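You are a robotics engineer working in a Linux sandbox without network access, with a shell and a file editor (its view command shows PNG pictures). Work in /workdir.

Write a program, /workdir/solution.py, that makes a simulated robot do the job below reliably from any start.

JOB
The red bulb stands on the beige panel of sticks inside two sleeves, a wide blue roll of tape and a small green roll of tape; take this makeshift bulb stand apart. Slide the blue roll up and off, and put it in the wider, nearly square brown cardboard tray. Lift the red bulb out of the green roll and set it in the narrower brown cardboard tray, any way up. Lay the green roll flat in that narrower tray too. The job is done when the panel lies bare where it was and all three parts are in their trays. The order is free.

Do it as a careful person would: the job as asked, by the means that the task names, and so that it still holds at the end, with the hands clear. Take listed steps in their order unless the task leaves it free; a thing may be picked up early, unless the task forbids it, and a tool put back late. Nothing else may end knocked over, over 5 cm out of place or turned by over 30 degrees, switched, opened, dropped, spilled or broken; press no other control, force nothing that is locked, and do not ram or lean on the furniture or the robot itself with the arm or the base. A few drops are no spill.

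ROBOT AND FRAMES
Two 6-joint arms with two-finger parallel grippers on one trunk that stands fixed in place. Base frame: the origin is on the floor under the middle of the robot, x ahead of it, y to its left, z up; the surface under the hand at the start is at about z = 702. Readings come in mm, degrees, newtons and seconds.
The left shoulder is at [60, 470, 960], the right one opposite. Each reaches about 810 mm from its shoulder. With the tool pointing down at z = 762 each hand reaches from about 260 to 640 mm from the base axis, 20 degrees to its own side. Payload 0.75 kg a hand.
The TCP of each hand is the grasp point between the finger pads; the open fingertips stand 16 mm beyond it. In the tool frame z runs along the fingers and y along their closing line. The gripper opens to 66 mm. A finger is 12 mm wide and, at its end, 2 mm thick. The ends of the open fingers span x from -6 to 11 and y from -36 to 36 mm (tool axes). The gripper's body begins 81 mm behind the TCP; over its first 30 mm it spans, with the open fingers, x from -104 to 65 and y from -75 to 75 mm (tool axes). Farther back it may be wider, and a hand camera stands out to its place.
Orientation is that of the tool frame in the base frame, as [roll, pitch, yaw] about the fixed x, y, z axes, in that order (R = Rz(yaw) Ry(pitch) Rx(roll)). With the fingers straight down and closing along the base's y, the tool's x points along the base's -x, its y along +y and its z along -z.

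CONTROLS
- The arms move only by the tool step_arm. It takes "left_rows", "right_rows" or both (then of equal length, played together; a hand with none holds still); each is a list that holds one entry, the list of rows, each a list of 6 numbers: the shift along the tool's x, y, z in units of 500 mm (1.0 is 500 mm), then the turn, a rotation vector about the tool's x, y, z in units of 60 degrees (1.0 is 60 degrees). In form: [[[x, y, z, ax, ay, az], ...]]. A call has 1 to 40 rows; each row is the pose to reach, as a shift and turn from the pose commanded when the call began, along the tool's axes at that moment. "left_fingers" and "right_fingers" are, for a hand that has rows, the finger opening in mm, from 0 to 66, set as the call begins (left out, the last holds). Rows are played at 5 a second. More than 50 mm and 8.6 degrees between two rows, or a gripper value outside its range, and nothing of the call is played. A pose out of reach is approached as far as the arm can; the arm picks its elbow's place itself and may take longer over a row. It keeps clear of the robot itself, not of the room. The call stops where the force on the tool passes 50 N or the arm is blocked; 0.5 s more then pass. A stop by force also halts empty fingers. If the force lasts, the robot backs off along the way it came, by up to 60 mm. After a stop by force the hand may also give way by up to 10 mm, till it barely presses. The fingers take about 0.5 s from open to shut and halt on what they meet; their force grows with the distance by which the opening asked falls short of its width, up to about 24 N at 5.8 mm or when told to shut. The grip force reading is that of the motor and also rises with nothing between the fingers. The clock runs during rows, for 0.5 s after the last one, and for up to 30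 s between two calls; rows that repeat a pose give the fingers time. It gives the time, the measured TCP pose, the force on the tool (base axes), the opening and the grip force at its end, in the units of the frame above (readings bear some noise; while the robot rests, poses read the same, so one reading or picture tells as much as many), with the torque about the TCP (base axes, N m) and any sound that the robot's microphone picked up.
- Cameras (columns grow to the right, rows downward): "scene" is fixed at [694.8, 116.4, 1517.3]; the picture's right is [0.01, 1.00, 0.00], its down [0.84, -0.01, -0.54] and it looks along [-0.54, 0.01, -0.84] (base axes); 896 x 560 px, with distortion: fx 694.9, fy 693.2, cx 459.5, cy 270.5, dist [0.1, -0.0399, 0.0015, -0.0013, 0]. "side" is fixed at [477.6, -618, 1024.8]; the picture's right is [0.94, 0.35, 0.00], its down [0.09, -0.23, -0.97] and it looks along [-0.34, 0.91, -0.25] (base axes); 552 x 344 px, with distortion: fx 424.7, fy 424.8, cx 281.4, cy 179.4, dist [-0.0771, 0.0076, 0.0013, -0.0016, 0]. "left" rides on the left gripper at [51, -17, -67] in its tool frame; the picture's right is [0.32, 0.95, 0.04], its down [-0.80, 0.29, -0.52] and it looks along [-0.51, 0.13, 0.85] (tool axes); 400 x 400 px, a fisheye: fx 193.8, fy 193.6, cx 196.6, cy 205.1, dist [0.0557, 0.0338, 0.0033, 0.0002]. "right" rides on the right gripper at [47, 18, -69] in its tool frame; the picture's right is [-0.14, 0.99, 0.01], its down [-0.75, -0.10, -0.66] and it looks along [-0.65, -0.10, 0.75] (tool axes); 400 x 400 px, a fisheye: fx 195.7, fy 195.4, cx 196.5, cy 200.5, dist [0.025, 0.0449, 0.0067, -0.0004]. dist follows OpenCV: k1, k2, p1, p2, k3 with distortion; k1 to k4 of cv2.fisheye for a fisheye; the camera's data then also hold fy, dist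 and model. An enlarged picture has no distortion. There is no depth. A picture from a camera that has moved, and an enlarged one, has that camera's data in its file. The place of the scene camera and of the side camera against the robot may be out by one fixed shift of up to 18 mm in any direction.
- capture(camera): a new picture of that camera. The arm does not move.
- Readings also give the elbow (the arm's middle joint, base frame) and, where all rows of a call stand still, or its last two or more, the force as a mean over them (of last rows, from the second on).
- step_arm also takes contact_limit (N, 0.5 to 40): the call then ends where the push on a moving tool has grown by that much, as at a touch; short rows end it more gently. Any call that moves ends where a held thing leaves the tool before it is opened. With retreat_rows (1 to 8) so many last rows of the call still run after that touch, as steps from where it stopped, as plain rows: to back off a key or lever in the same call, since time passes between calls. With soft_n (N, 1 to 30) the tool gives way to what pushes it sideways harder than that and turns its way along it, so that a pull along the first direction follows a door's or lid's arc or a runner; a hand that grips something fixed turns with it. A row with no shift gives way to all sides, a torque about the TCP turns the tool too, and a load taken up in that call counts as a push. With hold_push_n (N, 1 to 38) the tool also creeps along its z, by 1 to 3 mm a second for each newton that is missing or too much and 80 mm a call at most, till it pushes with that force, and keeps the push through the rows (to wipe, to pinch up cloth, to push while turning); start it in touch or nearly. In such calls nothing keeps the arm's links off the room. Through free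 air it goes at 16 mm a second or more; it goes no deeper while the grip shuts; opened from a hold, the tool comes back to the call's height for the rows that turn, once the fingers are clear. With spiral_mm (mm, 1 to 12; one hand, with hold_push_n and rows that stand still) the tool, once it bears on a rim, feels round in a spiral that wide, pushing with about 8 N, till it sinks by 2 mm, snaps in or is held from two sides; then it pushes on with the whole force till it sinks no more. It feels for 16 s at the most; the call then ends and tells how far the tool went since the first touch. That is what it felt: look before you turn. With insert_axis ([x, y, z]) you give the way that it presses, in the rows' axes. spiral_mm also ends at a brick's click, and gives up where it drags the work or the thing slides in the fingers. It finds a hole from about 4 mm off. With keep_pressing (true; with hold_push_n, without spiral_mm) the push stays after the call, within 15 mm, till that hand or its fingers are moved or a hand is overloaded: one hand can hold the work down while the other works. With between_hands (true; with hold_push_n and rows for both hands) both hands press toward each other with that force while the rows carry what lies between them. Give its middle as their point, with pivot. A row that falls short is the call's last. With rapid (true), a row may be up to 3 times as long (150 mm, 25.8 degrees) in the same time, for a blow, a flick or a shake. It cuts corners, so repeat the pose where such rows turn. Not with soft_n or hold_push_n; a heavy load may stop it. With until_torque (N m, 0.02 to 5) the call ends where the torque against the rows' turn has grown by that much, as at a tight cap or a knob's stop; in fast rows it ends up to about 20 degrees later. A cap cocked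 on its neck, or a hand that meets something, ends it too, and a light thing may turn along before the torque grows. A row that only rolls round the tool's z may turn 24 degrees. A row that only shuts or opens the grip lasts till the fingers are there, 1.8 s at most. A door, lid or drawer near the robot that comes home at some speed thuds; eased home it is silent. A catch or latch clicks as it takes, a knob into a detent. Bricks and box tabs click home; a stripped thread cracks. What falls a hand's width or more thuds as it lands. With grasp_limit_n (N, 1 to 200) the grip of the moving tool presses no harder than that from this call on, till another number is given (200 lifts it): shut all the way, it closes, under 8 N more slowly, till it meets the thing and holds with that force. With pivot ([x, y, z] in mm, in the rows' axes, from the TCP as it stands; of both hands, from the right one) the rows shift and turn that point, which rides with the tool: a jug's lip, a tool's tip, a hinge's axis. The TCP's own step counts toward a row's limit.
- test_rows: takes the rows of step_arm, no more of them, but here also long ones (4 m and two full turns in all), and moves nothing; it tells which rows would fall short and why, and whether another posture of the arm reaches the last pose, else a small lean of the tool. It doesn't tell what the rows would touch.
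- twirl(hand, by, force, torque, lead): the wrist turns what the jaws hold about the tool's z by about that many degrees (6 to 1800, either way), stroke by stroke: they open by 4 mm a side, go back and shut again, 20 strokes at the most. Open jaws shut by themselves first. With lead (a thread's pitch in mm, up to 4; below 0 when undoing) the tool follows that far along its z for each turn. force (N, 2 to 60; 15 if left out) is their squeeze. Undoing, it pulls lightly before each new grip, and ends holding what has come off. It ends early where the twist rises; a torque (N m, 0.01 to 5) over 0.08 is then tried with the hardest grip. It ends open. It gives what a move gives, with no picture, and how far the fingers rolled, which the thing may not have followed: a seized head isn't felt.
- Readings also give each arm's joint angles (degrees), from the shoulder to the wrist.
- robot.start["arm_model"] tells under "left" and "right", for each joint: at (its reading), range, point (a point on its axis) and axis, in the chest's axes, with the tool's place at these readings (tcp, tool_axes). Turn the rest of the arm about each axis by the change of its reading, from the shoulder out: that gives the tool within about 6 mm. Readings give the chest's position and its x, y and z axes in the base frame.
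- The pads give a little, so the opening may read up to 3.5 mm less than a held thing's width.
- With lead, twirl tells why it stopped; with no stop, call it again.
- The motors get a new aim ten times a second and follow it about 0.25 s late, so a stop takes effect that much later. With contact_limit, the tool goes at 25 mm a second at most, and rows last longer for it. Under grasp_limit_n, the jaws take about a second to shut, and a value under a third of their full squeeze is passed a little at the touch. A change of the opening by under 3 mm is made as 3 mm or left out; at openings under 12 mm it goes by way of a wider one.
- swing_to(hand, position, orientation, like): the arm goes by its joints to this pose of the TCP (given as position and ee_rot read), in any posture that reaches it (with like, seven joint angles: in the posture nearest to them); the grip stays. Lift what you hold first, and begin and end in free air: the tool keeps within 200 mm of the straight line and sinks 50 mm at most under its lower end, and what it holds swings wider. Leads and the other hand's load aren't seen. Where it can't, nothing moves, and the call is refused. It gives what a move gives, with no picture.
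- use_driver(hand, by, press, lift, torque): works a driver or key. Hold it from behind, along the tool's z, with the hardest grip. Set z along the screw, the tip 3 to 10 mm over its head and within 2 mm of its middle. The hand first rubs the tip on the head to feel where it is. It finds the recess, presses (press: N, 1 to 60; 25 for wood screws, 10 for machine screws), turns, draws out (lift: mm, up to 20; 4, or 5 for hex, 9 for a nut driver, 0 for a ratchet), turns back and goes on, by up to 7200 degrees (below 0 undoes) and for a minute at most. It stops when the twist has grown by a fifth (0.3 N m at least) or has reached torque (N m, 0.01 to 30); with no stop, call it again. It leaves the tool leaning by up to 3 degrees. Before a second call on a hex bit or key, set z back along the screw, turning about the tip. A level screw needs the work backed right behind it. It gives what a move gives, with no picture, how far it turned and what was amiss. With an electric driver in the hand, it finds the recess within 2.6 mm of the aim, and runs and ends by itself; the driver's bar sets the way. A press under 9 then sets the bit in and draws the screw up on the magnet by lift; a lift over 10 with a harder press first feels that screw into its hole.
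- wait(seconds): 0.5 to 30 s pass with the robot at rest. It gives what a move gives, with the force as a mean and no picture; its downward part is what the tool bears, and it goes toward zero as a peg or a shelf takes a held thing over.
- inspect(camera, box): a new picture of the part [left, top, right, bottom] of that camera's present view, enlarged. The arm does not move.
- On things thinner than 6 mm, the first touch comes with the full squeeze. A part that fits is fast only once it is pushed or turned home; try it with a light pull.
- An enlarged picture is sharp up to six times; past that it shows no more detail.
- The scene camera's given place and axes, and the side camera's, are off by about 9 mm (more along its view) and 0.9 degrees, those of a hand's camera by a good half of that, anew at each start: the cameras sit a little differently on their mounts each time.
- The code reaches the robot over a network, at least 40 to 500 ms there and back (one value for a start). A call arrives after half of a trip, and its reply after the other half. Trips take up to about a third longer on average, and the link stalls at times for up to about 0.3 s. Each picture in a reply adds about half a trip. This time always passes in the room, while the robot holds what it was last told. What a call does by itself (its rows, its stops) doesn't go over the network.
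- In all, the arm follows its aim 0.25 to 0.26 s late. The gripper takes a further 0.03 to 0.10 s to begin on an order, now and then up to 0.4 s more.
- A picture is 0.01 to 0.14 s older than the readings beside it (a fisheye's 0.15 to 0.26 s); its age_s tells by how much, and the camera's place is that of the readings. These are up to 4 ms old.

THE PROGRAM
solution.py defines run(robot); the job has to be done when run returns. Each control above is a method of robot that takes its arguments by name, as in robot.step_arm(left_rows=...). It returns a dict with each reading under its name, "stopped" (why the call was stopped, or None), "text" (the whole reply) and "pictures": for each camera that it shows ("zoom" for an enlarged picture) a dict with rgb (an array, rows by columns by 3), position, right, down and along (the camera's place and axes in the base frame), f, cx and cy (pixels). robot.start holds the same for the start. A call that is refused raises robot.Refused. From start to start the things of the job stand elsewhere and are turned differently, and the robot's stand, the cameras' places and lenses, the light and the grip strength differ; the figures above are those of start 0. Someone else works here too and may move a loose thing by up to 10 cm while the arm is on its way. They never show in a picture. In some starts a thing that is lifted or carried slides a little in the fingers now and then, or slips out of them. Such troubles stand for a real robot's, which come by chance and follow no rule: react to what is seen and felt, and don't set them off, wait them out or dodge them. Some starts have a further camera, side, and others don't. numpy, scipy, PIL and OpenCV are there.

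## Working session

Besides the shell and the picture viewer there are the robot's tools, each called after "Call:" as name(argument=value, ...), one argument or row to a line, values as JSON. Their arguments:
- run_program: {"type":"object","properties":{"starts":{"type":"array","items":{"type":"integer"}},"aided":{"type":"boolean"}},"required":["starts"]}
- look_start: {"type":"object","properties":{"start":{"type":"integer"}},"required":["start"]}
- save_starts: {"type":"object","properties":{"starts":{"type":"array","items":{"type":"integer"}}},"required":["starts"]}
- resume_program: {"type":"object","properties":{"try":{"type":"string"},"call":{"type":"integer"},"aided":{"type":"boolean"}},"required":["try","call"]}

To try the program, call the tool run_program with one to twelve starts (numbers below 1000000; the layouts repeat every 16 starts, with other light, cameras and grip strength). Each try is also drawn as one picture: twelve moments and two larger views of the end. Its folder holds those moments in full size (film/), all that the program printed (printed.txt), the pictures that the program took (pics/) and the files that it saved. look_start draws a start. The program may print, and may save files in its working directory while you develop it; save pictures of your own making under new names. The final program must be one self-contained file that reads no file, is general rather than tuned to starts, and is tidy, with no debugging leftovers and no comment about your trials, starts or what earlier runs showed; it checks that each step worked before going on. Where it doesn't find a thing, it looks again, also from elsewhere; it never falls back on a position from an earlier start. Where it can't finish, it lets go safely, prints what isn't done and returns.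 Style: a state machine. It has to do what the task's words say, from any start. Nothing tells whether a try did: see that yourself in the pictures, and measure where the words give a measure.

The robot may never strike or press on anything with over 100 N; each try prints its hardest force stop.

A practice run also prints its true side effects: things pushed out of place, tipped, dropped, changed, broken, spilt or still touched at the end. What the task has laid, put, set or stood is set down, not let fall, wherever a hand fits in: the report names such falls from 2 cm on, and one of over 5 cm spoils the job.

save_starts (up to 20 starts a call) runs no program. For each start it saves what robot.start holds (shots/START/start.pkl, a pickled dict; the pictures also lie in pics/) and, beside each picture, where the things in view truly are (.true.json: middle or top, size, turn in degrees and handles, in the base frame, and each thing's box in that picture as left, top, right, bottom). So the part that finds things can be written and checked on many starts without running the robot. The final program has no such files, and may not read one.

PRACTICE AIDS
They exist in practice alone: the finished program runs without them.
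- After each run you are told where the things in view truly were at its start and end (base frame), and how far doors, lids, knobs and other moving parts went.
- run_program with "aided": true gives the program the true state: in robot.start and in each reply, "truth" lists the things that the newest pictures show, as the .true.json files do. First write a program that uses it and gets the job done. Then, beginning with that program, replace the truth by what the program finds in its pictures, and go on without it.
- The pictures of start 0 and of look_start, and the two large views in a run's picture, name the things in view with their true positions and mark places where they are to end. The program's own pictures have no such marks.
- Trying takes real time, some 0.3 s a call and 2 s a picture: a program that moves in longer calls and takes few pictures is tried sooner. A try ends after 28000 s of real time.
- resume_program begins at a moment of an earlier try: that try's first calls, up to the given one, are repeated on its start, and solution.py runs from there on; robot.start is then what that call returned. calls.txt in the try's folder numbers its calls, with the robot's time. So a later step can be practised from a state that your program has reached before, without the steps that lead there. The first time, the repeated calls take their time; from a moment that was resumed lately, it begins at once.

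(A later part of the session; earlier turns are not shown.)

```bash
cd /workdir && cat src/p3_arm.py src/p4_plan.py
```

```text
# ---------------------------------------------------------------------- arms

class Pose(namedtuple("Pose", "position heading lean")):
    """A true pose of the tool, or an array of such."""

    @property
    def axes(self):
        return attitude(self.heading, self.lean)

    def moved(self, shift):
        return self._replace(position=self.position + shift)


class Setback(Exception):
    """A step did not work."""


class Arm:
    """One arm with its camera: kinematics, the errors of its readings, and moves that
    make up for the friction in its joints."""
    # Joint offsets, base shift, the camera's shift and turn, and an error that passes with the posture.
    ERRORS = np.r_[1.0, 0.7, 0.7, 2.2, 2.2, 2.2, [4.0] * 3, [0.5] * 3, [0.4] * 3, [0.8] * 3, [0.4] * 3]
    PASSING = slice(15, 21)
    FRICTION = np.array([0.12, 1.23, 0.35, 0.11, 0.15, 0.13])     # an aim leads a moving joint by this

    def __init__(self, robot, name, belief):
        self.robot, self.name, self.belief = robot, name, belief
        self.slots = belief.add(np.zeros(len(self.ERRORS)), self.ERRORS)
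        model = robot.start["arm_model"][name]
        shoulder, elbow, wrist = np.array(model["point"])[[1, 3, 5]]
        self.shoulder = shoulder + robot.start["chest position"]
        self.upper, self.fore, self.hand = norm(np.array([elbow - shoulder, wrist - elbow, model["tcp"] - wrist]))
        outward = (elbow - shoulder) @ level(heading_of(wrist - shoulder))
        self.crank = np.degrees(np.arctan2(outward, elbow[2] - shoulder[2])) - model["at"][1]
        self.limits = np.delete(model["range"], 2, 0).T
        self.read(robot.start)
        self.aim, self.doubt = self.joints - 0.8 * self.sag(self.joints), 0.15
        position, axes = self.forward(self.joints)
        view = View(robot.start["pictures"][name])
        self.mount = (view.position - position) @ axes, axes.T @ view.axes
        self.lens = None

    def read(self, reply):
        axes = Rotation.from_euler("xyz", reply[self.name + "_ee_rot"], degrees=True).as_matrix()
        self.joints = self.inverse(np.array(reply[self.name + "_position"]), axes)
        self.gap = reply[self.name + "_finger_gap"]

    def forward(self, joints):
        swing, shoulder, elbow = joints[..., 0], joints[..., 1:2], joints[..., 2:3]
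        forearm = Rotation.from_euler("ZY", np.concatenate([joints[..., :1], shoulder + elbow], -1), degrees=True)
        axes = (forearm * Rotation.from_euler("ZYZ", joints[..., 3:], degrees=True)).as_matrix()
        slope = np.radians(shoulder + self.crank)
        upper = self.upper * (np.sin(slope) * level(swing) + np.cos(slope) * UP)
        return self.shoulder + upper + self.fore * forearm.apply(UP) + self.hand * axes[..., 2], axes

    def inverse(self, position, axes):
        """Joint angles of a read pose; out of reach the arm is stretched out."""
        wrist = position - self.hand * axes[..., 2] - self.shoulder
        span, upper, fore = norm(wrist), self.upper, self.fore
        bend = np.arccos(np.clip((span ** 2 - upper ** 2 - fore ** 2) / (2 * upper * fore), -1, 1))
        slope = np.arccos(wrist[..., 2] / span) - np.arctan2(fore * np.sin(bend), upper + fore * np.cos(bend))
        swing, slope, bend = heading_of(wrist), np.degrees(slope), np.degrees(bend)
        forearm = Rotation.from_euler("ZY", np.stack([swing, slope + bend], -1), degrees=True)
        m = forearm.inv().as_matrix() @ axes
        rest = np.degrees([np.arctan2(m[..., 1, 2], m[..., 0, 2]), np.arccos(np.clip(m[..., 2, 2], -1, 1)),
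                           np.arctan2(m[..., 2, 1], -m[..., 2, 0])])
        return np.stack([swing, slope - self.crank, bend + self.crank, *rest], -1)

    def true_frame(self, joints=None, errors=None):
        """Where the tool truly is at these joint readings."""
        errors = self.belief.mean[self.slots] if errors is None else errors
        position, axes = self.forward((self.joints if joints is None else joints) + errors[:6])
        return position + errors[6:9] + errors[15:18], turn(errors[18:21]) @ axes

    def joints_for(self, pose):
        errors = self.belief.mean[self.slots]
        return self.inverse(pose.position - errors[6:9] - errors[15:18], turn(-errors[18:21]) @ pose.axes) - errors[:6]

    def spare(self, joints):
        """Degrees left before a joint's end, a stretched elbow or a straight wrist."""
        low, high = self.limits + [[1.5], [-1.5]]
        low[[2, 4]] = self.crank + 10, 8
        return np.minimum(joints - low, high - joints).min(-1)

    @property
    def pose(self):
        position, axes = self.true_frame()
        return Pose(position, heading_of(axes[:, 1]) + 90, np.degrees(np.arctan2(axes[2, 0], -axes[2, 2])))

    def begin_view(self):
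        self.belief.fade(self.slots[self.PASSING], 0.6, 0.8 * self.ERRORS[self.PASSING])

    def eye(self, view):
        """The camera's true place and axes as a function of the arm's errors."""
        read_axes = view.axes @ self.mount[1].T
        joints = self.inverse(view.position - read_axes @ self.mount[0], read_axes)

        def eye(errors):
            position, axes = self.true_frame(joints, errors)
            twist = turn(errors[12:15])
            return position + axes @ (TIP + twist @ (self.lens - TIP) + errors[9:12]), axes @ twist @ self.mount[1]
        return eye

    def path(self, start, goal, step):
        """Joint angles of a way on which the wrist goes straight and the tool's height and lean
        change evenly; None if there is none."""
        first, last = (p.position - self.hand * p.axes[:, 2] * [1, 1, 0] for p in (start, goal))
        short, lean = wrap(goal.heading - start.heading), goal.lean - start.lean
        for swing in (short, short - 360 * np.sign(short)):
            count = int(max(norm(goal.position - start.position) / step, np.hypot(swing, lean) / min(7, step / 3))) + 1
            t = np.linspace(0, 1, count + 1)
            poses = Pose(first + t[:, None] * (last - first), start.heading + t * swing, start.lean + t * lean)
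            joints = self.joints_for(poses.moved(self.hand * poses.axes[..., 2] * [1, 1, 0]))
            spare = self.spare(joints)
            if spare.min() > min(0, spare[0]) - 0.7 and np.abs(np.diff(joints, axis=0)).max() < 30:
                return joints[1:]
        return None

    def sag(self, joints):
        """How far the arm's weight draws the joints from their aims."""
        upper = self.upper * np.sin(np.radians(joints[1] + self.crank))
        fore = self.fore * np.sin(np.radians(joints[1] + joints[2]))
        return np.array([0, 0.0027 * (upper + fore), 0.0012 * fore, 0, 0, 0])

    def play(self, path):
        """Go through these joint angles; raises Setback if the arm is stopped."""
        friction, start = self.FRICTION, self.joints
        lead = np.clip(self.aim + self.sag(start) - start, -1.1 * friction, 1.1 * friction)
        aims = [self.aim]
        for previous, joints in zip([start, *path], path):
            before = lead
            lead = np.clip(lead + 8 * (joints - previous), np.minimum(-friction, lead), np.maximum(friction, lead))
            if len(aims) == 1:
                aims.append(start - self.sag(start) + 0.2 * before + 0.8 * lead)
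            aims.append(joints - self.sag(joints) + lead)
        aims = self.thicken(np.vstack([self.aim, np.clip(aims[1:] + aims[-1:], *(self.limits + [[0.3], [-0.3]]))]))
        for first in range(0, len(aims) - 1, 40):
            positions, axes = self.forward(aims[first:first + 41])
            turns = Rotation.from_matrix(axes[0].T @ axes[1:]).as_rotvec(degrees=True)
            self.send(np.c_[(positions[1:] - positions[0]) @ axes[0] / 500, turns / 60])
            self.aim = aims[first:first + 41][-1]
        # The commanded pose cannot be read back; where the arm comes to rest tells of it.
        dragged = (np.abs(lead) >= friction) | (self.doubt > 0.5)
        self.aim = self.aim + dragged * self.doubt * np.clip(self.joints - path[-1], -4 * self.doubt, 4 * self.doubt)
        self.doubt = max(0.15, 0.6 * self.doubt)

    def send(self, rows, **options):
        reply = self.robot.step_arm(**{self.name + "_rows": [rows.tolist()]}, **options)
        self.read(reply)
        if reply["stopped"]:
            self.aim, self.doubt = self.joints - self.sag(self.joints), 0.8
            raise Setback(reply["stopped"])

    def thicken(self, aims):
        """Put further aims between those that lie too far apart for one row."""
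        positions, axes = self.forward(aims)
        turns = np.degrees(Rotation.from_matrix(axes[:-1].transpose(0, 2, 1) @ axes[1:]).magnitude())
        counts = np.maximum(norm(np.diff(positions, axis=0)) / 47, turns / 8.2).astype(int) + 1
        return np.vstack([aims[:1]] + [np.linspace(a, b, n + 1)[1:] for a, b, n in zip(aims, aims[1:], counts)])

    def go(self, goal, step=30.0):
        path = self.path(self.pose, goal, step)
        if path is None:
            raise Setback("the %s arm finds no way" % self.name)
        self.play(path)

    def settle(self, goal, within, step=8.0):
        """Go to a pose and correct until the tool is near enough. Gives the error that is left."""
        for _ in range(4):
            self.go(goal, step)
            if norm(self.pose.position - goal.position) < within:
                break
        return self.pose.position - goal.position

    def set_fingers(self, gap, force=200.0):
        """Open or shut the fingers, the arm at rest."""
        self.send(np.zeros((6, 6)), grasp_limit_n=force, **{self.name + "_fingers": float(gap)})


# ------------------------------------------------------------------ planning

# How a part sits in the tool frame: its origin, its axis, and the point that is to meet the floor.
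Grip = namedtuple("Grip", "part origin axis foot")
# How a part is taken; `side` is the side of the tool's y on which a roll's middle lies.
Grasp = namedtuple("Grasp", "heading lean side")
# The arm and grasp for a part; with `relay` it is only set down for the other arm.
Route = namedtuple("Route", "cost arm grasp relay")
# Places to set a part down (on the floor there), each with a cost of its own.
Spots = namedtuple("Spots", "points costs")

BODY = np.vstack([grid((-24, 28), (-76, -38, 0, 38, 76), (-73, -100)), grid((-106, -65), (-24, 24), (-95, -125))])
RELAY_COST = 3.5
LEAST_GAP = 5.0                           # a fingertip is not put into a narrower gap


def finger_points(gap):
    corners = np.vstack([finger_corners(gap, side, (0, 3, 6, 9, 12, 15, 19, 24, 30, 40, 52, 66)) for side in (-1, 1)])
    return np.vstack([corners, corners.reshape(-1, 2, 2, 3).mean(1).reshape(-1, 3)])


def in_room(position, axes, points):
    """Points of the tool frame in the base frame, for one pose or many."""
    return position[..., None, :] + points @ np.swapaxes(axes, -1, -2)


def shortfall(room, wanted, least):
    """A cost that is 0 with the room wanted, 2 at the least room, and endless below it."""
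    return np.where(room < least, np.inf, 2 * (np.maximum(wanted - room, 0) / (wanted - least)) ** 2)


class Planner:
    """Chooses arms, grips, places and ways, by reach and by the room around the hand."""

    def __init__(self, world, arms):
        self.world, self.arms = world, arms
        self.tried = []                   # routes on which the present part could not be gripped

    def other(self, arm):
        return self.arms[arm is self.arms[0]]

    def tray_for(self, part):
        return self.world.wide if part is self.world.blue else self.world.narrow

    def width(self, part):
        return 2 * part.size if part is self.world.bulb else part.wall

    def opening(self, part):
        """The opening with which the fingers go down around a part."""
        return OPEN if part is self.world.bulb else part.wall + 10

    def room(self, points, without=()):
        return np.min([t.distance(points) for t in self.world.things if t.known and t not in without]
                      + [np.full(points.shape[:-1], 99.0)], 0)

    def body_room(self, arm, position, axes, without=()):
        """Room around the gripper's body and cameras, also towards the table and the robot's beam."""
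        lens = arm.mount[0] if arm.lens is None else arm.lens
        points = in_room(position, axes, np.vstack([BODY, lens + grid((-6, 14), (-10, 10), (-3, -20))]))
        beam = prism_distance(points[..., 0] - arm.shoulder[0] - 115, points[..., 2] - arm.shoulder[2] + 120)
        return np.minimum(self.room(points, without), np.minimum(beam, points[..., 2] - self.world.table - 5)).min(-1)

    def posture_cost(self, arm, poses):
        spare = np.min([arm.spare(arm.joints_for(poses.moved(lift * UP))) for lift in (-4, 60)], 0)
        return 0.6 * shortfall(spare, 16, 1.5)

    def lean_cost(self, part, lean):
        easy = {self.world.bulb: 60, self.world.blue: 26, self.world.green: 21}[part]
        return np.abs(lean / easy) ** 3 + np.maximum(-lean - 5, 0) / 50

    def reach_cost(self, arm, part, points):
        """Roughly what it costs an arm to work at these places."""
        leans = np.arange(0, 41, 5.0)
        positions = np.repeat(points + 25 * UP, len(leans), 0)
        poses = Pose(positions, heading_of(arm.shoulder - positions), -np.tile(leans, len(points)))
        return (self.posture_cost(arm, poses).reshape(-1, len(leans)) + self.lean_cost(part, leans)).min(1)

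    def grasp_pose(self, part, grasp, depth=None, inward=0.0):
        """The tool's pose(s) for a grasp: the bulb by its globe, a roll by its wall, the fingers
        reaching `depth` below its top and standing `inward` of the wall's middle."""
        heading, lean, side = grasp
        axes = attitude(heading, lean)
        if part is self.world.bulb:
            return Pose(part.position - axes @ (TIP - [0.7, 0, 10]), heading, lean)
        depth = self.full_depth(part) if depth is None else depth
        to_wall = -side * axes[..., 1] * (part.size - part.wall / 2 - np.asarray(inward))[..., None]
        wall_top = part.position + part.height * part.size * part.axis + to_wall - (to_wall @ part.axis)[..., None] * UP
        pad = axes @ (TIP - [0.4, 0, 5])
        lowest = (finger_corners(0, 1, [0]) @ attitude(0, lean)[2]).min()
        return Pose(wall_top - pad * [1, 1, 0] - (np.asarray(depth) + lowest)[..., None] * UP, heading, lean)

    @staticmethod
    def full_depth(roll):
        return 0.76 * roll.height * roll.size

    def exact_grasp(self, part, grasp):
        """The grasp that goes deepest while the fingers keep clear of everything."""
        if part is self.world.bulb:
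            return self.grasp_pose(part, grasp)
        depths, inwards = grid(np.linspace(10, self.full_depth(part), 9), np.arange(-4, 4.1, 0.25)).T
        poses = self.grasp_pose(part, grasp, depths, inwards)
        room = self.room(in_room(poses.position, poses.axes, finger_points(self.opening(part)))).min(-1)
        best = (depths + 5 * np.minimum(room, 1.2) + np.minimum(room, 4) - 0.1 * np.abs(inwards)).argmax()
        return poses._replace(position=poses.position[best])

    def nested(self):
        return norm((self.world.green.position - self.world.blue.position)[:2]) < 25

    def slot(self, grasp):
        """The gap between the rolls where the blue one is to be gripped, and the gap wanted there."""
        blue, green = self.world.blue, self.world.green
        half = blue.hole * blue.size - green.size
        gap = half + grasp.side * level(grasp.heading - 90.0) @ (green.position - blue.position)
        return gap, np.clip(2 * half - 2.0, LEAST_GAP + 1, 10.0)

    def pinch(self, arm, grasp):
        """Cost and lean of pinching the two rolls' walls together, across from the given grasp(s)."""
        blue, leans = self.world.blue, np.arange(-35, 41, 5.0)
        costs = np.array([self.lean_cost(blue, lean) / 2 + self.posture_cost(
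            arm, self.grasp_pose(blue, Grasp(grasp.heading, lean, -grasp.side), 16.0, 8.0)) for lean in leans])
        return costs.min(0), leans[costs.argmin(0)]

    def pinch_pose(self, grasp):
        """Pose and opening with which the fingers span the walls of both rolls."""
        blue, green = self.world.blue, self.world.green
        depth = blue.height * blue.size - green.height * green.size + 10
        inwards, gaps = np.arange(0, 10, 0.5), np.arange(46, OPEN + 1, 4)
        poses = self.grasp_pose(blue, grasp, depth, green.wall / 2 + 0.5 + inwards)
        room = np.array([self.room(in_room(poses.position, poses.axes, finger_points(gap))).min(-1) for gap in gaps])
        gap, inward = np.unravel_index((np.minimum(room, 5) + 0.1 * room - 0.4 * inwards).argmax(), room.shape)
        return poses._replace(position=poses.position[inward]), gaps[gap]

    def grip(self, part, position, axes):
        """How the part, where it is believed to be, sits in a tool with this pose."""
        origin, axis = (part.position - position) @ axes, part.axis @ axes
        if part is self.world.bulb:
            return Grip(part, origin, axis, origin)
        to_wall = TIP - origin - axis * (axis @ (TIP - origin))
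        return Grip(part, origin, axis, origin + (part.size - part.wall / 2) * unit(to_wall))

    def clamped(self, grip):
        """The grip once the pads have centred the part and set a roll's wall square to themselves."""
        square = np.eye(3)
        if grip.part is not self.world.bulb:
            square = turn(np.degrees(np.cross(grip.axis, unit(grip.axis * [1, 0, 1]))))
        foot = grip.foot * [1, 0, 1]
        return Grip(grip.part, foot + square @ (grip.origin - grip.foot), square @ grip.axis, foot)

    def tray_spots(self, part):
        world, tray = self.world, self.tray_for(part)
        centre, axes, size = tray.frame()
        free = np.maximum(size * (tray.half - tray.WALL) - part.size - 4, 0)

        def spots(along, across):
            return centre + grid(free[0] * np.array(along), free[1] * np.array(across), [size * tray.floor]) @ axes.T

        points = spots(np.linspace(-1, 1, 7 if part is world.blue else 15), np.linspace(-1, 1, 3 if part is world.blue else 5))
        costs = np.zeros(len(points))
        if part is world.bulb and tray.room(world.green.position) < 0:
            bringer = min(self.arms, key=lambda arm: norm(arm.shoulder - world.green.position))
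            ends = np.minimum(self.reach_cost(bringer, world.green, spots((-0.85, 0.85), [0])), RELAY_COST)
            costs = np.where((points - centre) @ axes[:, 0] > 0, ends[0], ends[1]) - ends.min()
        return Spots(points, costs)

    def relay_spots(self, arm, part):
        """Places from which the other arm can take the part on to its tray."""
        taker, tray = self.other(arm), self.tray_for(part)
        points = self.world.bare_spots(55 if part is self.world.bulb else part.size + 3)
        costs = np.full(len(points), RELAY_COST)
        if part is self.world.blue:
            # The wide roll also rests safely with one side on the low rim of its tray.
            rim = tray.position + grid(*[np.arange(-60, 61, 10)] * 2, [tray.height * tray.size + 1])
            rim = rim[tray.room(rim) > 0.45 * part.size]
            points, costs = np.vstack([points, rim]), np.r_[costs, np.full(len(rim), RELAY_COST + 3)]
        if len(points):
            onward = self.reach_cost(taker, part, self.tray_spots(part).points).min()
            costs = costs + np.maximum(self.reach_cost(taker, part, points), onward)
            best = np.argsort(costs + self.reach_cost(arm, part, points))[:30]
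            points, costs = points[best], costs[best]
        return Spots(points, costs)

    def placing(self, arm, grip, spots, now, swings=np.arange(-180, 180, 12.0)):
        """The best way to set a held part down on one of the spots: cost and pose."""
        world, part = self.world, grip.part
        leans = np.arange(-45, 46, 1.0)
        tilts = np.degrees(np.arccos(np.clip((attitude(0, leans) @ grip.axis)[:, 2], -1, 1)))
        if part is world.bulb:
            lean_costs = ((tilts - part.LYING) / 16) ** 2 + self.lean_cost(part, leans)
            usable = np.flatnonzero((lean_costs < lean_costs.min() + 6) & (leans % 5 == 0))
        else:
            lean_costs, usable = np.zeros(len(leans)), [tilts.argmin()]
        spot, lean, swing = grid(np.flatnonzero(np.isfinite(spots.costs)), usable, swings).T
        if not len(spot):
            return np.inf, None
        spot, lean = spot.astype(int), lean.astype(int)
        axes = attitude(now + swing, leans[lean])
        held = axes @ grip.origin * [1, 1, 0] + (axes @ grip.foot - part.size * (part is world.bulb)) * UP
        poses = Pose(spots.points[spot] - held, now + swing, leans[lean])
        cost = spots.costs[spot] + lean_costs[lean] + np.abs(swing) / 500 + self.posture_cost(arm, poses)

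        places, radii = part.balls(grip.axis)
        ok = np.flatnonzero(np.isfinite(cost))
        balls = in_room(poses.position[ok], axes[ok], grip.origin + places)
        balls[..., 2] = spots.points[spot[ok], 2:] + 2
        room = (self.room(balls, [part]) - radii).min(-1)
        on_rim = spots.points[spot[ok], 2] > world.table + 9
        cost[ok] += np.where(on_rim, 0, shortfall(room, 9, 2))
        if part is world.bulb:
            centre, tray_axes, size = world.narrow.frame()
            along = (balls - centre) @ tray_axes[:, 0]
            left_free = size + (along * np.sign(along[:, :1]) - radii).min(-1)
            cost[ok] += np.where(world.narrow.room(balls[:, 0]) > 0, shortfall(left_free - 2 * world.green.size, 45, 14), 0)
        if part is world.green:
            places, radii = world.bulb.balls(world.bulb.axis)
            apart = norm((spots.points[spot[ok], None] - world.bulb.position - places)[..., :2]) - radii
            cost[ok] += shortfall(apart.min(-1) - part.size, 16, 1)

        ok = np.argsort(cost)[:min(400, np.isfinite(cost).sum())]
        if not len(ok):
            return np.inf, None
        fingers = in_room(poses.position[ok], axes[ok], finger_points(self.width(part) + 8))
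        total = (cost[ok] + shortfall(self.room(fingers, [part]).min(-1), 8, 1)
                 + shortfall(self.body_room(arm, poses.position[ok], axes[ok], [part]), 20, 6))
        return total.min(), Pose(*(field[ok[total.argmin()]] for field in poses))

    def grasps(self, arm, part):
        """For each lean and side, the best grasp that the arm has on the part, with its cost."""
        world = self.world
        lying = part is world.bulb and part.axis[2] < 0.8
        in_blue = [world.green] if part is world.blue and self.nested() else []
        for lean, side in grid(np.arange(-35, 46, 5), (1,) if part is world.bulb and not lying else (-1, 1)):
            swings = np.arange(-30, 31, 6.0) if lying else np.arange(-180, 180, 6.0)
            headings = swings + (heading_of(part.axis) + 90 - 90 * side if lying else 0)
            grasps = Grasp(headings, lean, side)
            poses = self.grasp_pose(part, grasps)
            cost = self.posture_cost(arm, poses) + self.lean_cost(part, lean) + lying * (swings / 25) ** 2
            if np.isinf(cost.min()):
                continue
            fingers = in_room(poses.position, poses.axes, finger_points(self.opening(part)))
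            cost += shortfall(self.room(fingers, [part] + in_blue).min(-1), 8, -1)
            cost += shortfall(self.body_room(arm, poses.position, poses.axes), 20, 6)
            if in_blue:
                gap, wanted = self.slot(grasps)
                narrow = np.minimum(self.pinch(arm, grasps)[0] / 3, shortfall(gap, wanted, LEAST_GAP))
                cost += np.where(gap < wanted, 0.3 + narrow, -0.01 * gap)
            for tried in self.tried:
                if tried.arm is arm and tried.grasp.side == side:
                    cost += 1.0 * (np.abs(wrap(headings - tried.grasp.heading)) < 25)
            if np.isfinite(cost.min()):
                yield cost.min(), Grasp(headings[cost.argmin()], lean, side)

    def route(self, part, relayed):
        """The cheapest way to take the part to its tray, or on towards it. A part that has been
        relayed before is relayed again only if there is no other way."""
        best, home = Route(np.inf, None, None, False), self.tray_spots(part)
        for relay in (False, True):
            if relay and best.cost < (np.inf if relayed else RELAY_COST):
                break
            for arm in self.arms:
                spots = self.relay_spots(arm, part) if relay else home
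                for cost, grasp in sorted(self.grasps(arm, part)):
                    if cost + spots.costs.min(initial=np.inf) >= best.cost:
                        break
                    pose = self.grasp_pose(part, grasp)
                    cost += self.placing(arm, self.grip(part, pose.position, pose.axes), spots, grasp.heading)[0]
                    if cost < best.cost:
                        best = Route(cost, arm, grasp, relay)
        return best

    def way(self, arm, goal, grip=None):
        """Joint angles of the lowest free way to a pose: up, across and down."""
        start, without = arm.pose, [grip.part] if grip else []
        for height in min(start.position[2], goal.position[2]) + np.arange(0, 200, 8):
            high = [p.moved(max(0, height - p.position[2]) * UP) for p in (start, goal)]
            across = arm.path(*high, 18 if grip else 30)
            if across is None:
                ends = [arm.joints_for(p) for p in high]
                across = np.linspace(*ends, int(np.abs(ends[1] - ends[0]).max() / 4) + 2)
            positions, axes = arm.true_frame(across)
            points = finger_points(arm.gap)
            radii = np.zeros(len(points))
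            if grip:
                places, sizes = grip.part.balls(grip.axis)
                points, radii = np.vstack([points, grip.origin + places]), np.r_[radii, sizes]
            points = in_room(positions, axes, points)
            room = np.minimum(self.room(points, without), points[..., 2] - self.world.table - 4) - radii
            if min(room.min(), self.body_room(arm, positions, axes, without).min()) < 13:
                continue
            legs = [arm.path(start, high[0], 15), across, arm.path(high[1], goal, 15)]
            if all(leg is not None for leg in legs):
                return np.vstack(legs)
        raise Setback("the %s arm finds no free way" % arm.name)
```

```bash
cd /workdir && head -c 29000 src/p5_job.py
```

```text
# ------------------------------------------------------------- state machine

class Job:
    """Each state is a method that returns the next state; None ends the job.

    survey > choose > (train) > approach > (make_room) > grasp > lift > carry > set_down > release
    > check > choose ... > review > finish. A setback leads to recover, too many of them to give_up.
    """
    MAX_SETBACKS = 16
    MAX_STEPS = 240
    # Where the hand looks from at first: x, y to the arm's own side, heading and lean.
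    SURVEY = ((430, 230, 160, 0), (410, 90, 215, 0), (320, 20, 110, 0), (470, 330, 180, -10), (500, 40, 135, -25))

    def __init__(self, robot):
        self.robot, self.world = robot, World()
        self.arms = [Arm(robot, name, self.world.belief) for name in ("left", "right")]
        self.scene = FixedCamera("scene", self.world.belief)
        self.planner = Planner(self.world, self.arms)
        self.arm, self.parked, self.trained, self.relayed = self.arms[0], set(), set(), set()
        self.part = self.route = self.grip = self.source = self.target = None
        self.relay, self.setbacks, self.panel_shift = False, 0, None

    def run(self):
        state, steps = self.survey, 0
        while state:
            steps += 1
            if steps > self.MAX_STEPS or self.setbacks >= self.MAX_SETBACKS:
                state = self.give_up
            try:
                state = state()
            except (Setback, self.robot.Refused) as trouble:
                print("Setback:", trouble)
                self.setbacks += 1
                state = self.recover

    # --- looking

    def take(self, camera):
        return View(self.robot.capture(camera=camera.name)["pictures"][camera.name])

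    def look(self, camera=None):
        """Learn from a new picture, by default the working hand's. Gives the share seen of each thing."""
        camera, grip = camera or self.arm, self.grip
        view = self.take(camera)
        seen = self.world.learn(camera, view, grip and grip.part)
        if grip and camera is self.arm:
            self.put_where_held(0.5)
            seen[grip.part] = self.world.observe_held(grip.part, camera, view)
            self.grip = self.planner.grip(grip.part, *camera.true_frame())
        return seen

    def view_pose(self, point, height, swing=None):
        """A pose from which the working hand's camera sees a point of the table past the fingers.
        `swing` is the hand's heading from the way back to its shoulder; by default it is kept."""
        arm, now = self.arm, self.arm.pose
        back = heading_of(arm.shoulder - point)
        if swing is None:
            swing = np.clip(wrap(now.heading - heading_of(arm.shoulder - now.position)), -140, 140)
        for short in np.arange(0, 400, 15):
            lean = min(short / 2, 25) if abs(swing) > 90 else 0.0
            position = np.r_[point[:2], self.world.table + height] + (short - 2 * lean) * level(back)
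            pose = Pose(position - (25 - lean) * level(back + swing), back + swing, lean)
            if arm.spare(arm.joints_for(pose)) > 5 and self.planner.body_room(arm, pose.position, pose.axes) > 20:
                return pose
        raise Setback("no place to look from")

    def fit_lens(self, arm, views):
        if arm.lens is None:
            arm.lens = place_camera_by_fingers(views, *arm.mount)
        return arm.lens is not None

    def put_where_held(self, doubt):
        position, axes = self.arm.true_frame()
        part = self.grip.part
        part.put(position + axes @ self.grip.origin, axes @ self.grip.axis, doubt * np.array(part.LOOSE))

    def holds(self):
        return self.arm.gap > self.planner.width(self.part) - 8

    def check_hold(self):
        if not self.holds():
            raise Setback("the %s has left the fingers" % self.part.name)
        return self.look()

    def is_home(self, part):
        """Whether the part lies on the floor of its tray, within the walls."""
        tray = self.planner.tray_for(part)
        if not (part.known and tray.known):
            return False
        places, radii = part.balls(part.axis)
        room = tray.room(part.position + places)
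        over_floor = part.position[2] - tray.position[2] - tray.floor * tray.size
        if part is self.world.bulb:
            return room[0] > radii[0] - 6 and room.min() > 0 and (over_floor + places[:, 2] - radii).min() < 5
        return room.min() > -2.5 and over_floor < 4.5 and part.axis[2] > np.cos(np.radians(7))

    def to_do(self):
        return [part for part in self.world.parts if not self.is_home(part)]

    # --- moving

    def travel(self, goal):
        self.parked.discard(self.arm)
        self.arm.play(self.planner.way(self.arm, goal, self.grip))

    def park(self, arm):
        if arm not in self.parked:
            place = np.array([330, 0.92 * arm.shoulder[1], max(1020, self.world.table + 220)])
            arm.play(self.planner.way(arm, Pose(place, 180.0, 0.0)))
            self.parked.add(arm)

    def use(self, arm):
        self.park(self.planner.other(arm))
        self.arm = arm

    def descend(self, goal, height):
        """Go straight down onto a pose; a finger that lands on something ends the step."""
        for above in (0.65 * height, 0.3 * height, 0):
            self.arm.go(goal.moved(above * UP), 4)
        if self.arm.pose.position[2] > goal.position[2] + 1.5:
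            self.arm.go(goal, 4)
        if self.arm.pose.position[2] > goal.position[2] + 4:
            raise Setback("the fingers are held up")

    def lower(self, target):
        """Lower the held part until it bears lightly on what is under it."""
        height = self.arm.pose.position[2] - target.position[2]
        for above in (0.5 * height, 4, -1.5):
            self.arm.go(target.moved(above * UP), 4)

    def rise(self, height):
        """Go straight up, gently at first."""
        start = self.arm.pose
        self.arm.go(start.moved(12 * UP), 4)
        self.arm.go(start.moved(height * UP), 8)

    def let_go(self):
        if self.grip:
            self.put_where_held(0.3)
        self.grip = None
        self.arm.set_fingers(min(OPEN, self.arm.gap + 11))

    # --- states of the plain course

    def survey(self):
        """Look over the table until the stand and both trays are found."""
        world, arm = self.world, self.arms[self.setbacks % 2]
        self.use(arm)
        own, unread = [], [(self.scene, self.take(self.scene))]
        mirror = np.sign(arm.shoulder[1])
        for x, y, heading, lean in self.SURVEY:
            self.travel(Pose(np.array([x, mirror * y, 1020.0]), mirror * heading, lean))
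            own.append(self.take(arm))
            unread.append((arm, own[-1]))
            if len(own) < 3 or not self.fit_lens(arm, own):
                continue
            unread.append((self.scene, self.take(self.scene)))
            if world.stand is not None or world.find_stand([view for _, view in unread]):
                while unread:
                    world.learn(*unread.pop(0))
                if all(thing.known for thing in world.things):
                    return self.choose
        raise Setback("not found: " + ", ".join(thing.name for thing in world.things if not thing.known))

    def choose(self):
        """Pick the next part, and the arm and grasp for it."""
        to_do = self.to_do()
        if not to_do:
            return self.review
        self.part = to_do[0]
        self.route = self.planner.route(self.part, self.part in self.relayed)
        if self.route.arm is None:
            raise Setback("no way to take the %s to its tray" % self.part.name)
        self.use(self.route.arm)
        return self.approach if self.arm in self.trained else self.train

    def train(self):
        """Look at the part from several sides, so that this arm's errors become known."""
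        views = []
        self.arm.set_fingers(OPEN)
        last = np.sign(wrap(self.route.grasp.heading - heading_of(self.arm.shoulder - self.part.position))) or 1
        for height, swing in ((190, -60 * last), (130, 20 * last), (150, 130 * last)):
            self.travel(self.view_pose(self.part.position, height, swing))
            views.append(self.take(self.arm))
        if not self.fit_lens(self.arm, views):
            raise Setback("the fingers do not show clearly")
        for view in views:
            self.world.learn(self.arm, view)
        self.trained.add(self.arm)
        return self.choose

    def approach(self):
        """Go over the part and make sure that it is still there."""
        part, planner, grasp = self.part, self.planner, self.route.grasp
        planned = part.position
        self.travel(planner.grasp_pose(part, grasp).moved(60 * UP))
        self.arm.set_fingers(OPEN)
        if not self.look()[part]:
            raise Setback("the %s is not where it was" % part.name)
        if norm(part.position - planned) > 12 or self.is_home(part):
            return self.choose
        planner.tried.append(self.route)
        if part is self.world.blue and planner.nested():
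            gap, wanted = planner.slot(grasp)
            if gap < wanted and np.isfinite(planner.pinch(self.arm, grasp)[0]):
                return self.make_room
            if gap < LEAST_GAP:
                return self.choose
        return self.grasp

    def make_room(self):
        """Pinch the rolls' walls together on the far side, so that a finger fits between them here."""
        arm, planner, grasp = self.arm, self.planner, self.route.grasp
        blue, green = self.world.blue, self.world.green
        pinch = Grasp(grasp.heading, planner.pinch(arm, grasp)[1], -grasp.side)
        arm.settle(planner.pinch_pose(pinch)[0].moved(32 * UP), 3)
        self.look()
        pose, opening = planner.pinch_pose(pinch)
        arm.set_fingers(opening)
        self.descend(pose, 28)
        arm.set_fingers(0, 6)
        self.let_go()
        self.rise(32)
        shift = (blue.hole * blue.size - green.size) * grasp.side * level(grasp.heading - 90.0)
        green.nudge(4, blue.position + shift - green.position)
        blue.nudge(4)
        arm.set_fingers(OPEN)
        arm.go(planner.grasp_pose(blue, grasp).moved(45 * UP), 15)
        self.look()
        if planner.slot(grasp)[0] < LEAST_GAP:
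            raise Setback("no room for a finger between the rolls")
        return self.grasp

    def grasp(self):
        """Line the fingers up by the hand's camera, go down and grip."""
        arm, part, planner, grasp = self.arm, self.part, self.planner, self.route.grasp
        planned, clear = part.position, 14 if part is self.world.bulb else planner.full_depth(part) + 6
        arm.settle(planner.exact_grasp(part, grasp).moved((clear + 16) * UP), 4)
        self.look()
        arm.set_fingers(planner.opening(part))
        for _ in range(2):
            if norm(part.position - planned) > 10:
                return self.choose
            arm.settle(planner.exact_grasp(part, grasp).moved(clear * UP), 1.5)
            if not self.look()[part]:
                raise Setback("the %s is not under the hand" % part.name)
            goal = planner.exact_grasp(part, grasp)
            aside = norm((arm.pose.position - goal.position)[:2])
            if aside < 1.5:
                break
        if aside > 6:
            return self.choose
        self.descend(goal, clear)
        grip = planner.grip(part, *arm.true_frame())
        arm.set_fingers(0, 14 if part is self.world.bulb else 200)
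        if abs(arm.gap - planner.width(part)) > 6:
            raise Setback("the fingers missed the %s" % part.name)
        if self.source is None:
            self.world.stand = self.world.green.position
        planner.tried.clear()
        self.grip, self.source = planner.clamped(grip), arm.pose
        return self.lift

    def lift(self):
        """Draw the part straight up, clear of the rolls, and see how it hangs."""
        for part in self.world.parts:
            part.nudge(2)
        self.rise(38)
        self.check_hold()
        return self.carry

    def carry(self):
        """Take the part over its tray, or over a spot from which the other arm can go on."""
        arm, part, planner = self.arm, self.part, self.planner
        direct, relayed = (planner.placing(arm, self.grip, spots, arm.pose.heading)
                           for spots in (planner.tray_spots(part), planner.relay_spots(arm, part)))
        self.relay = relayed[0] < direct[0] and (self.route.relay or np.isinf(direct[0]))
        cost, self.target = relayed if self.relay else direct
        if np.isinf(cost):
            return self.put_back
        self.travel(self.target.moved(40 * UP))
        return self.set_down

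    def set_down(self):
        """Line the part up by the hand's camera and lower it."""
        arm, part, planner = self.arm, self.part, self.planner
        tray = planner.tray_for(part)
        for above in (tray.height * tray.size + 6, None):
            if not self.check_hold()[tray] and not self.relay:
                raise Setback("the %s is not where it was" % tray.name)
            spots = planner.relay_spots(arm, part) if self.relay else planner.tray_spots(part)
            away = norm((spots.points - part.position)[:, :2])
            spots = spots._replace(costs=spots.costs + np.where(away < 20, away / 40, np.inf))
            cost, target = planner.placing(arm, self.grip, spots, self.target.heading, [0.0])
            if np.isinf(cost):
                return self.carry
            if above:
                arm.settle(target.moved(above * UP), 2)
        self.lower(target)
        return self.release

    def release(self):
        self.let_go()
        if self.relay:
            self.relayed.add(self.part)
        self.rise(55)
        return self.check

    def check(self):
        """See where the part has come to lie."""
        self.arm.set_fingers(OPEN)
        self.look()
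        self.travel(self.view_pose(self.part.position, 125))
        if not self.look()[self.part]:
            raise Setback("the %s is not where it was set down" % self.part.name)
        return self.choose

    def review(self):
        """Look at the panel and into both trays once more."""
        world = self.world
        self.travel(self.view_pose(world.stand, 170))
        view = self.take(self.arm)
        seen = world.learn(self.arm, view)
        self.panel_shift = world.panel_shift(self.arm, view)
        for part in world.parts:
            tray = self.planner.tray_for(part)
            if min(seen[part], seen[tray]) < 0.7:
                self.travel(self.view_pose(tray.position, 170))
                seen = self.look()
            if not (seen[part] and seen[tray]):
                self.part = part
                raise Setback("the %s does not show in the %s" % (part.name, tray.name))
        return self.choose if self.to_do() else self.finish

    def finish(self):
        for arm in self.arms:
            self.park(arm)
        if self.panel_shift is None or self.panel_shift > 25:
            print("All three parts lie in their trays, but the panel was not seen to lie where it was.")
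        else:
            print("Done: the panel lies bare where it was, and all three parts lie in their trays.")

    # --- states for trouble

    def recover(self):
        """Let things come to rest, keep what is still held, and get clear."""
        arm, part, world = self.arm, self.part, self.world
        if part is None:
            return self.survey
        arm.read(self.robot.wait(seconds=2.0))
        if self.grip and not self.holds():
            self.put_where_held(1.0)
            rest = 3 + part.size * (part is world.bulb)
            part.put(np.r_[part.position[:2], world.table + rest], UP, part.LOOSE)
            self.grip = None
        if not self.grip:
            self.let_go()
        self.rise(max(14, world.table + 75 - arm.pose.position[2]))
        return self.seek_tray if self.grip else self.search

    def seek_tray(self):
        """With a part in the hand, look for its tray: from here, then from where the part was taken."""
        tray = self.planner.tray_for(self.part)
        for pose in (None, self.source.moved(55 * UP)):
            if pose:
                self.travel(pose)
            if max(self.look(self.scene)[tray], self.check_hold()[tray]) > 0.55:
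                return self.carry
        return self.put_back

    def put_back(self):
        """Set the part down where it was taken."""
        self.travel(self.source.moved(38 * UP))
        self.arm.settle(self.source.moved(30 * UP), 2)
        self.lower(self.source)
        self.let_go()
        self.planner.tried.append(self.route)
        raise Setback("the %s had to be put back" % self.part.name)

    def search(self):
        """Find the part and its tray again, with the fixed camera and from several sides."""
        self.look(self.scene)
        self.arm.set_fingers(OPEN)
        if self.arm.lens is None:
            return self.survey
        for thing in (self.planner.tray_for(self.part), self.part):
            for height, swing in ((160, None), (230, 100), (230, -100)):
                self.travel(self.view_pose(thing.position, height, swing))
                if self.look()[thing] > 0.55:
                    break
            else:
                thing.known = False
                return self.survey
        return self.choose

    def give_up(self):
        """Set down what is held, take the hands away and tell what is left."""
        to_do = [part.name for part in self.world.parts if not self.is_home(part) or self.grip and part is self.part]
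        steps = [self.let_go, lambda: self.rise(50)] + [lambda arm=arm: self.park(arm) for arm in self.arms]
        if self.grip and self.holds():
            steps[:1] = [self.put_back, self.drop_gently]
        for step in steps:
            try:
                step()
            except (Setback, self.robot.Refused) as trouble:
                print("Setback:", trouble)
        print("Not done. Not in its tray:", ", ".join(to_do) or "none, but that could not be checked")

    def drop_gently(self):
        """If the part is still held, lower it on the spot and let go."""
        if self.grip:
            pose = self.arm.pose
            self.lower(pose.moved((self.source.position[2] - pose.position[2]) * UP))
            self.let_go()


def run(robot):
    Job(robot).run()
```

```bash
cd /workdir && sed -n 100,140p src/p2_world.py; cat dev/hook.py; cat dev/ev.py; cat dev/build.sh; df -h /workdir | tail -1; ls runs | tail -5
```

```text
        origin = (origin - centre) @ axes / size
        return np.array(self.outlines(origin, rays @ axes)) / norm(origin)

    def distance(self, points):
        centre, axes, size = self.frame()
        return size * self.solid((points - centre) @ axes / size)


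class Roll(Thing):
    """A roll of tape. Origin in the middle of its underside; shape in outer radii."""
    LOOSE = (30, 30, 4, 5, 5, 0.01)

    def __init__(self, *args, height, hole, core):
        super().__init__(*args)
        self.height, self.hole, self.core = height, hole, core

    def outlines(self, origin, rays):
        top = cut(origin, rays, self.height)
        down = cut(origin, rays, self.BEVEL) - top
        depth = np.clip(-(top * down).sum(1) / ((down ** 2).sum(1) + 1e-9), 0, 1)
        return [norm(top + depth[:, None] * down) - 1, self.core - norm(top), norm(top) - 1]

    def footprint(self, xy):
        return np.maximum(norm(xy) - 1, self.core - norm(xy))

    def solid(self, p):
        r = norm(p[..., :2])
        return prism_distance(np.maximum(r - 1, self.hole - r), p[..., 2] - self.height)

    @property
    def wall(self):
        return (1 - self.hole) * self.size

    def balls(self, axis):
        """Places (from the origin) and radii of balls that stand for the thing in checks for room."""
        first = unit(np.cross(axis, [0.0, 1.0, 0.0]))
        rim = level(np.arange(0, 360, 15.0))[:, :2] @ [first, np.cross(axis, first)]
        return self.size * np.vstack([rim, self.hole * rim[::3]]), np.zeros(32)


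class Bulb(Thing):


def run(robot):
    import sys,pickle,time,traceback
    np.set_printoptions(precision=1,suppress=True,linewidth=220)
    out=sys.stdout; sys.stdout=open('log.txt','w',buffering=1)
    NAMES={'red bulb':'red night bulb','blue roll':'masking tape','green roll':'insulating tape','wide tray':'stick tray','narrow tray':'bulb tray'}
    rec=[]; th={}; fresh=set()
    class Rob:
        Refused=robot.Refused; start=robot.start
        def __getattr__(s,k):
            def f(**kw):
                r=getattr(robot,k)(**kw); rec.append((k,kw,r))
                if k=='capture':
                    fresh.clear()
                    for t in r.get('truth',[]):
                        if 'centre' in t: th[t['name']]=t; fresh.add(t['name'])
                elif k=='step_arm':
                    ex={a:r[a] for a in r if a not in robot.start and 'mean' not in a and 'allow' not in a}
                    if r['stopped']: print('   STOP',len(rec))
                    if ex: print('   !!',len(rec),str(ex)[:300])
                return r
            return f
    job=Job(Rob()); w=job.world
    def wrapm(cls,name,after=None,before=None):
        f=getattr(cls,name)
        def g(s,*a,**k):
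            if before: before(s,*a)
            r=f(s,*a,**k)
            if after: after(s,r,*a)
            return r
        g.__name__=name; setattr(cls,name,g)
    def terr(t):
        T=th.get(NAMES[t.name])
        if not T or NAMES[t.name] not in fresh: return '@%s'%t.position
        c=t.position+(t.axis*t.height*t.size/2 if t is not w.bulb else -t.axis*.585*t.size)
        return 'e%s t%.0f/%d'%(c-T['centre'],np.degrees(np.arccos(min(1,t.axis[2]))),T['tilt'])
    for n in 'survey choose train approach make_room grasp lift carry set_down release check recover seek_tray put_back search review finish give_up'.split():
        if hasattr(Job,n): wrapm(Job,n,before=lambda s,n=n:print('#',n,'call',len(rec),'cpu %.0f'%time.process_time()))
    wrapm(World,'learn',after=lambda s,r,cam,*a:print('  see',len(rec),cam.name,' '.join('%s %.1f %s'%(t.name[:2],v,terr(t)) for t,v in r.items() if v)))
    wrapm(World,'observe_held',after=lambda s,r,p,*a:print('  held %.1f'%r,terr(p),'grip',job.grip.origin,'->',job.planner.grip(p,*job.arm.true_frame()).origin,'tilt %.0f'%np.degrees(np.arccos(min(1,p.axis[2])))))
    wrapm(Planner,'route',after=lambda s,r,p,*a:print('  route',p.name,r.arm and (round(float(r.cost),2),r.arm.name,np.array(r.grasp),r.relay)))
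    wrapm(Job,'carry',after=lambda s,r:print('  target',s.relay,s.target.position,np.array(s.target[1:])))
    last=lambda:[r for k,_,r in rec if k!='capture'][-1]
    wrapm(Arm,'go',after=lambda s,r,g,*a:print('    go',len(rec),'h %.1f'%(g.position[2]-w.table),'err',s.pose.position-g.position,'F',last()[s.name+'_force'],'gap',s.gap))
    wrapm(Job,'travel',after=lambda s,r,g:print('    travel',len(rec),g.position,np.array(g[1:]),'err',s.arm.pose.position-g.position,'q',s.arm.joints.round()))
    wrapm(Arm,'set_fingers',after=lambda s,r,*a:print('    fingers',np.array(a),s.gap,last()[s.name+'_gripper_force']))
    try: job.run()
    except Exception: print('CRASH',traceback.format_exc())
    print('panel',job.panel_shift); print('end',[(t.name,t.position,round(float(t.size),1)) for t in w.things],'table %.1f'%w.table)
    pickle.dump((robot.start,rec),open('rec.pkl','wb')); sys.stdout.close(); sys.stdout=out
    print(' | '.join(l.strip()[:70] for l in open('log.txt') if l.startswith(('Setback','Done','All three','Not done','CRASH')))[:400])
import pickle,sys,numpy as np,glob
N={'red night bulb':'bulb','masking tape':'blue','insulating tape':'green','stick tray':'wide','bulb tray':'narrow','stick panel':'panel'}
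verbose='-v' in sys.argv
for d in [x for a in sys.argv[1:] if a!='-v' for x in sorted(glob.glob('runs/%s*'%a if '_' not in a else 'runs/'+a),key=lambda s:int(s.split('start')[1]))]:
    s,rec=pickle.load(open(d+'/rec.pkl','rb')); first={};last={}; ev=[]
    states=[(int(l.split()[3]),l.split()[1]) for l in open(d+'/log.txt') if l.startswith('#')]
    for i,(k,kw,r) in enumerate([('s',0,s)]+rec):
        for t in r.get('truth',[]):
            if 'centre' not in t or t['name'] not in N: continue
            n=N[t['name']]; first.setdefault(n,t)
            if n in last:
                m=np.array(t['centre'])-last[n]['centre']
                if np.linalg.norm(m)>(1.5 if verbose else 3.5) and (verbose or n in('wide','narrow','panel')): ev.append('%d:%s:%s%s'%(i,[b for a,b in states if a<i][-1],n,m.astype(int)))
            last[n]=t
    o=[]
    if len(last)<6: print(d,'no truth'); continue
    for p,t in(('blue','wide'),('green','narrow'),('bulb','narrow')):
        P,T=last[p],last[t]; a=np.radians(T['yaw']); dd=np.array(P['centre'])-T['centre']
        o.append('%s(%d,%d) z%d t%d'%(p,dd[0]*np.cos(a)+dd[1]*np.sin(a),-dd[0]*np.sin(a)+dd[1]*np.cos(a),P['foot_top_z'][0]-T['foot_top_z'][0],P['tilt']))
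    print(d[5:],len(rec),' '.join(o),'panel',np.array(last['panel']['centre'])-first['panel']['centre'],' '.join(ev))
cd /workdir; cat src/p*.py > solution.py; [ "$1" = final ] || cat dev/hook.py >> solution.py; python3 -m py_compile solution.py
/dev/vda        252G  2.5G   79G   4% /
013_start14
013_start15
013_start8
013_start9
014_start13
```

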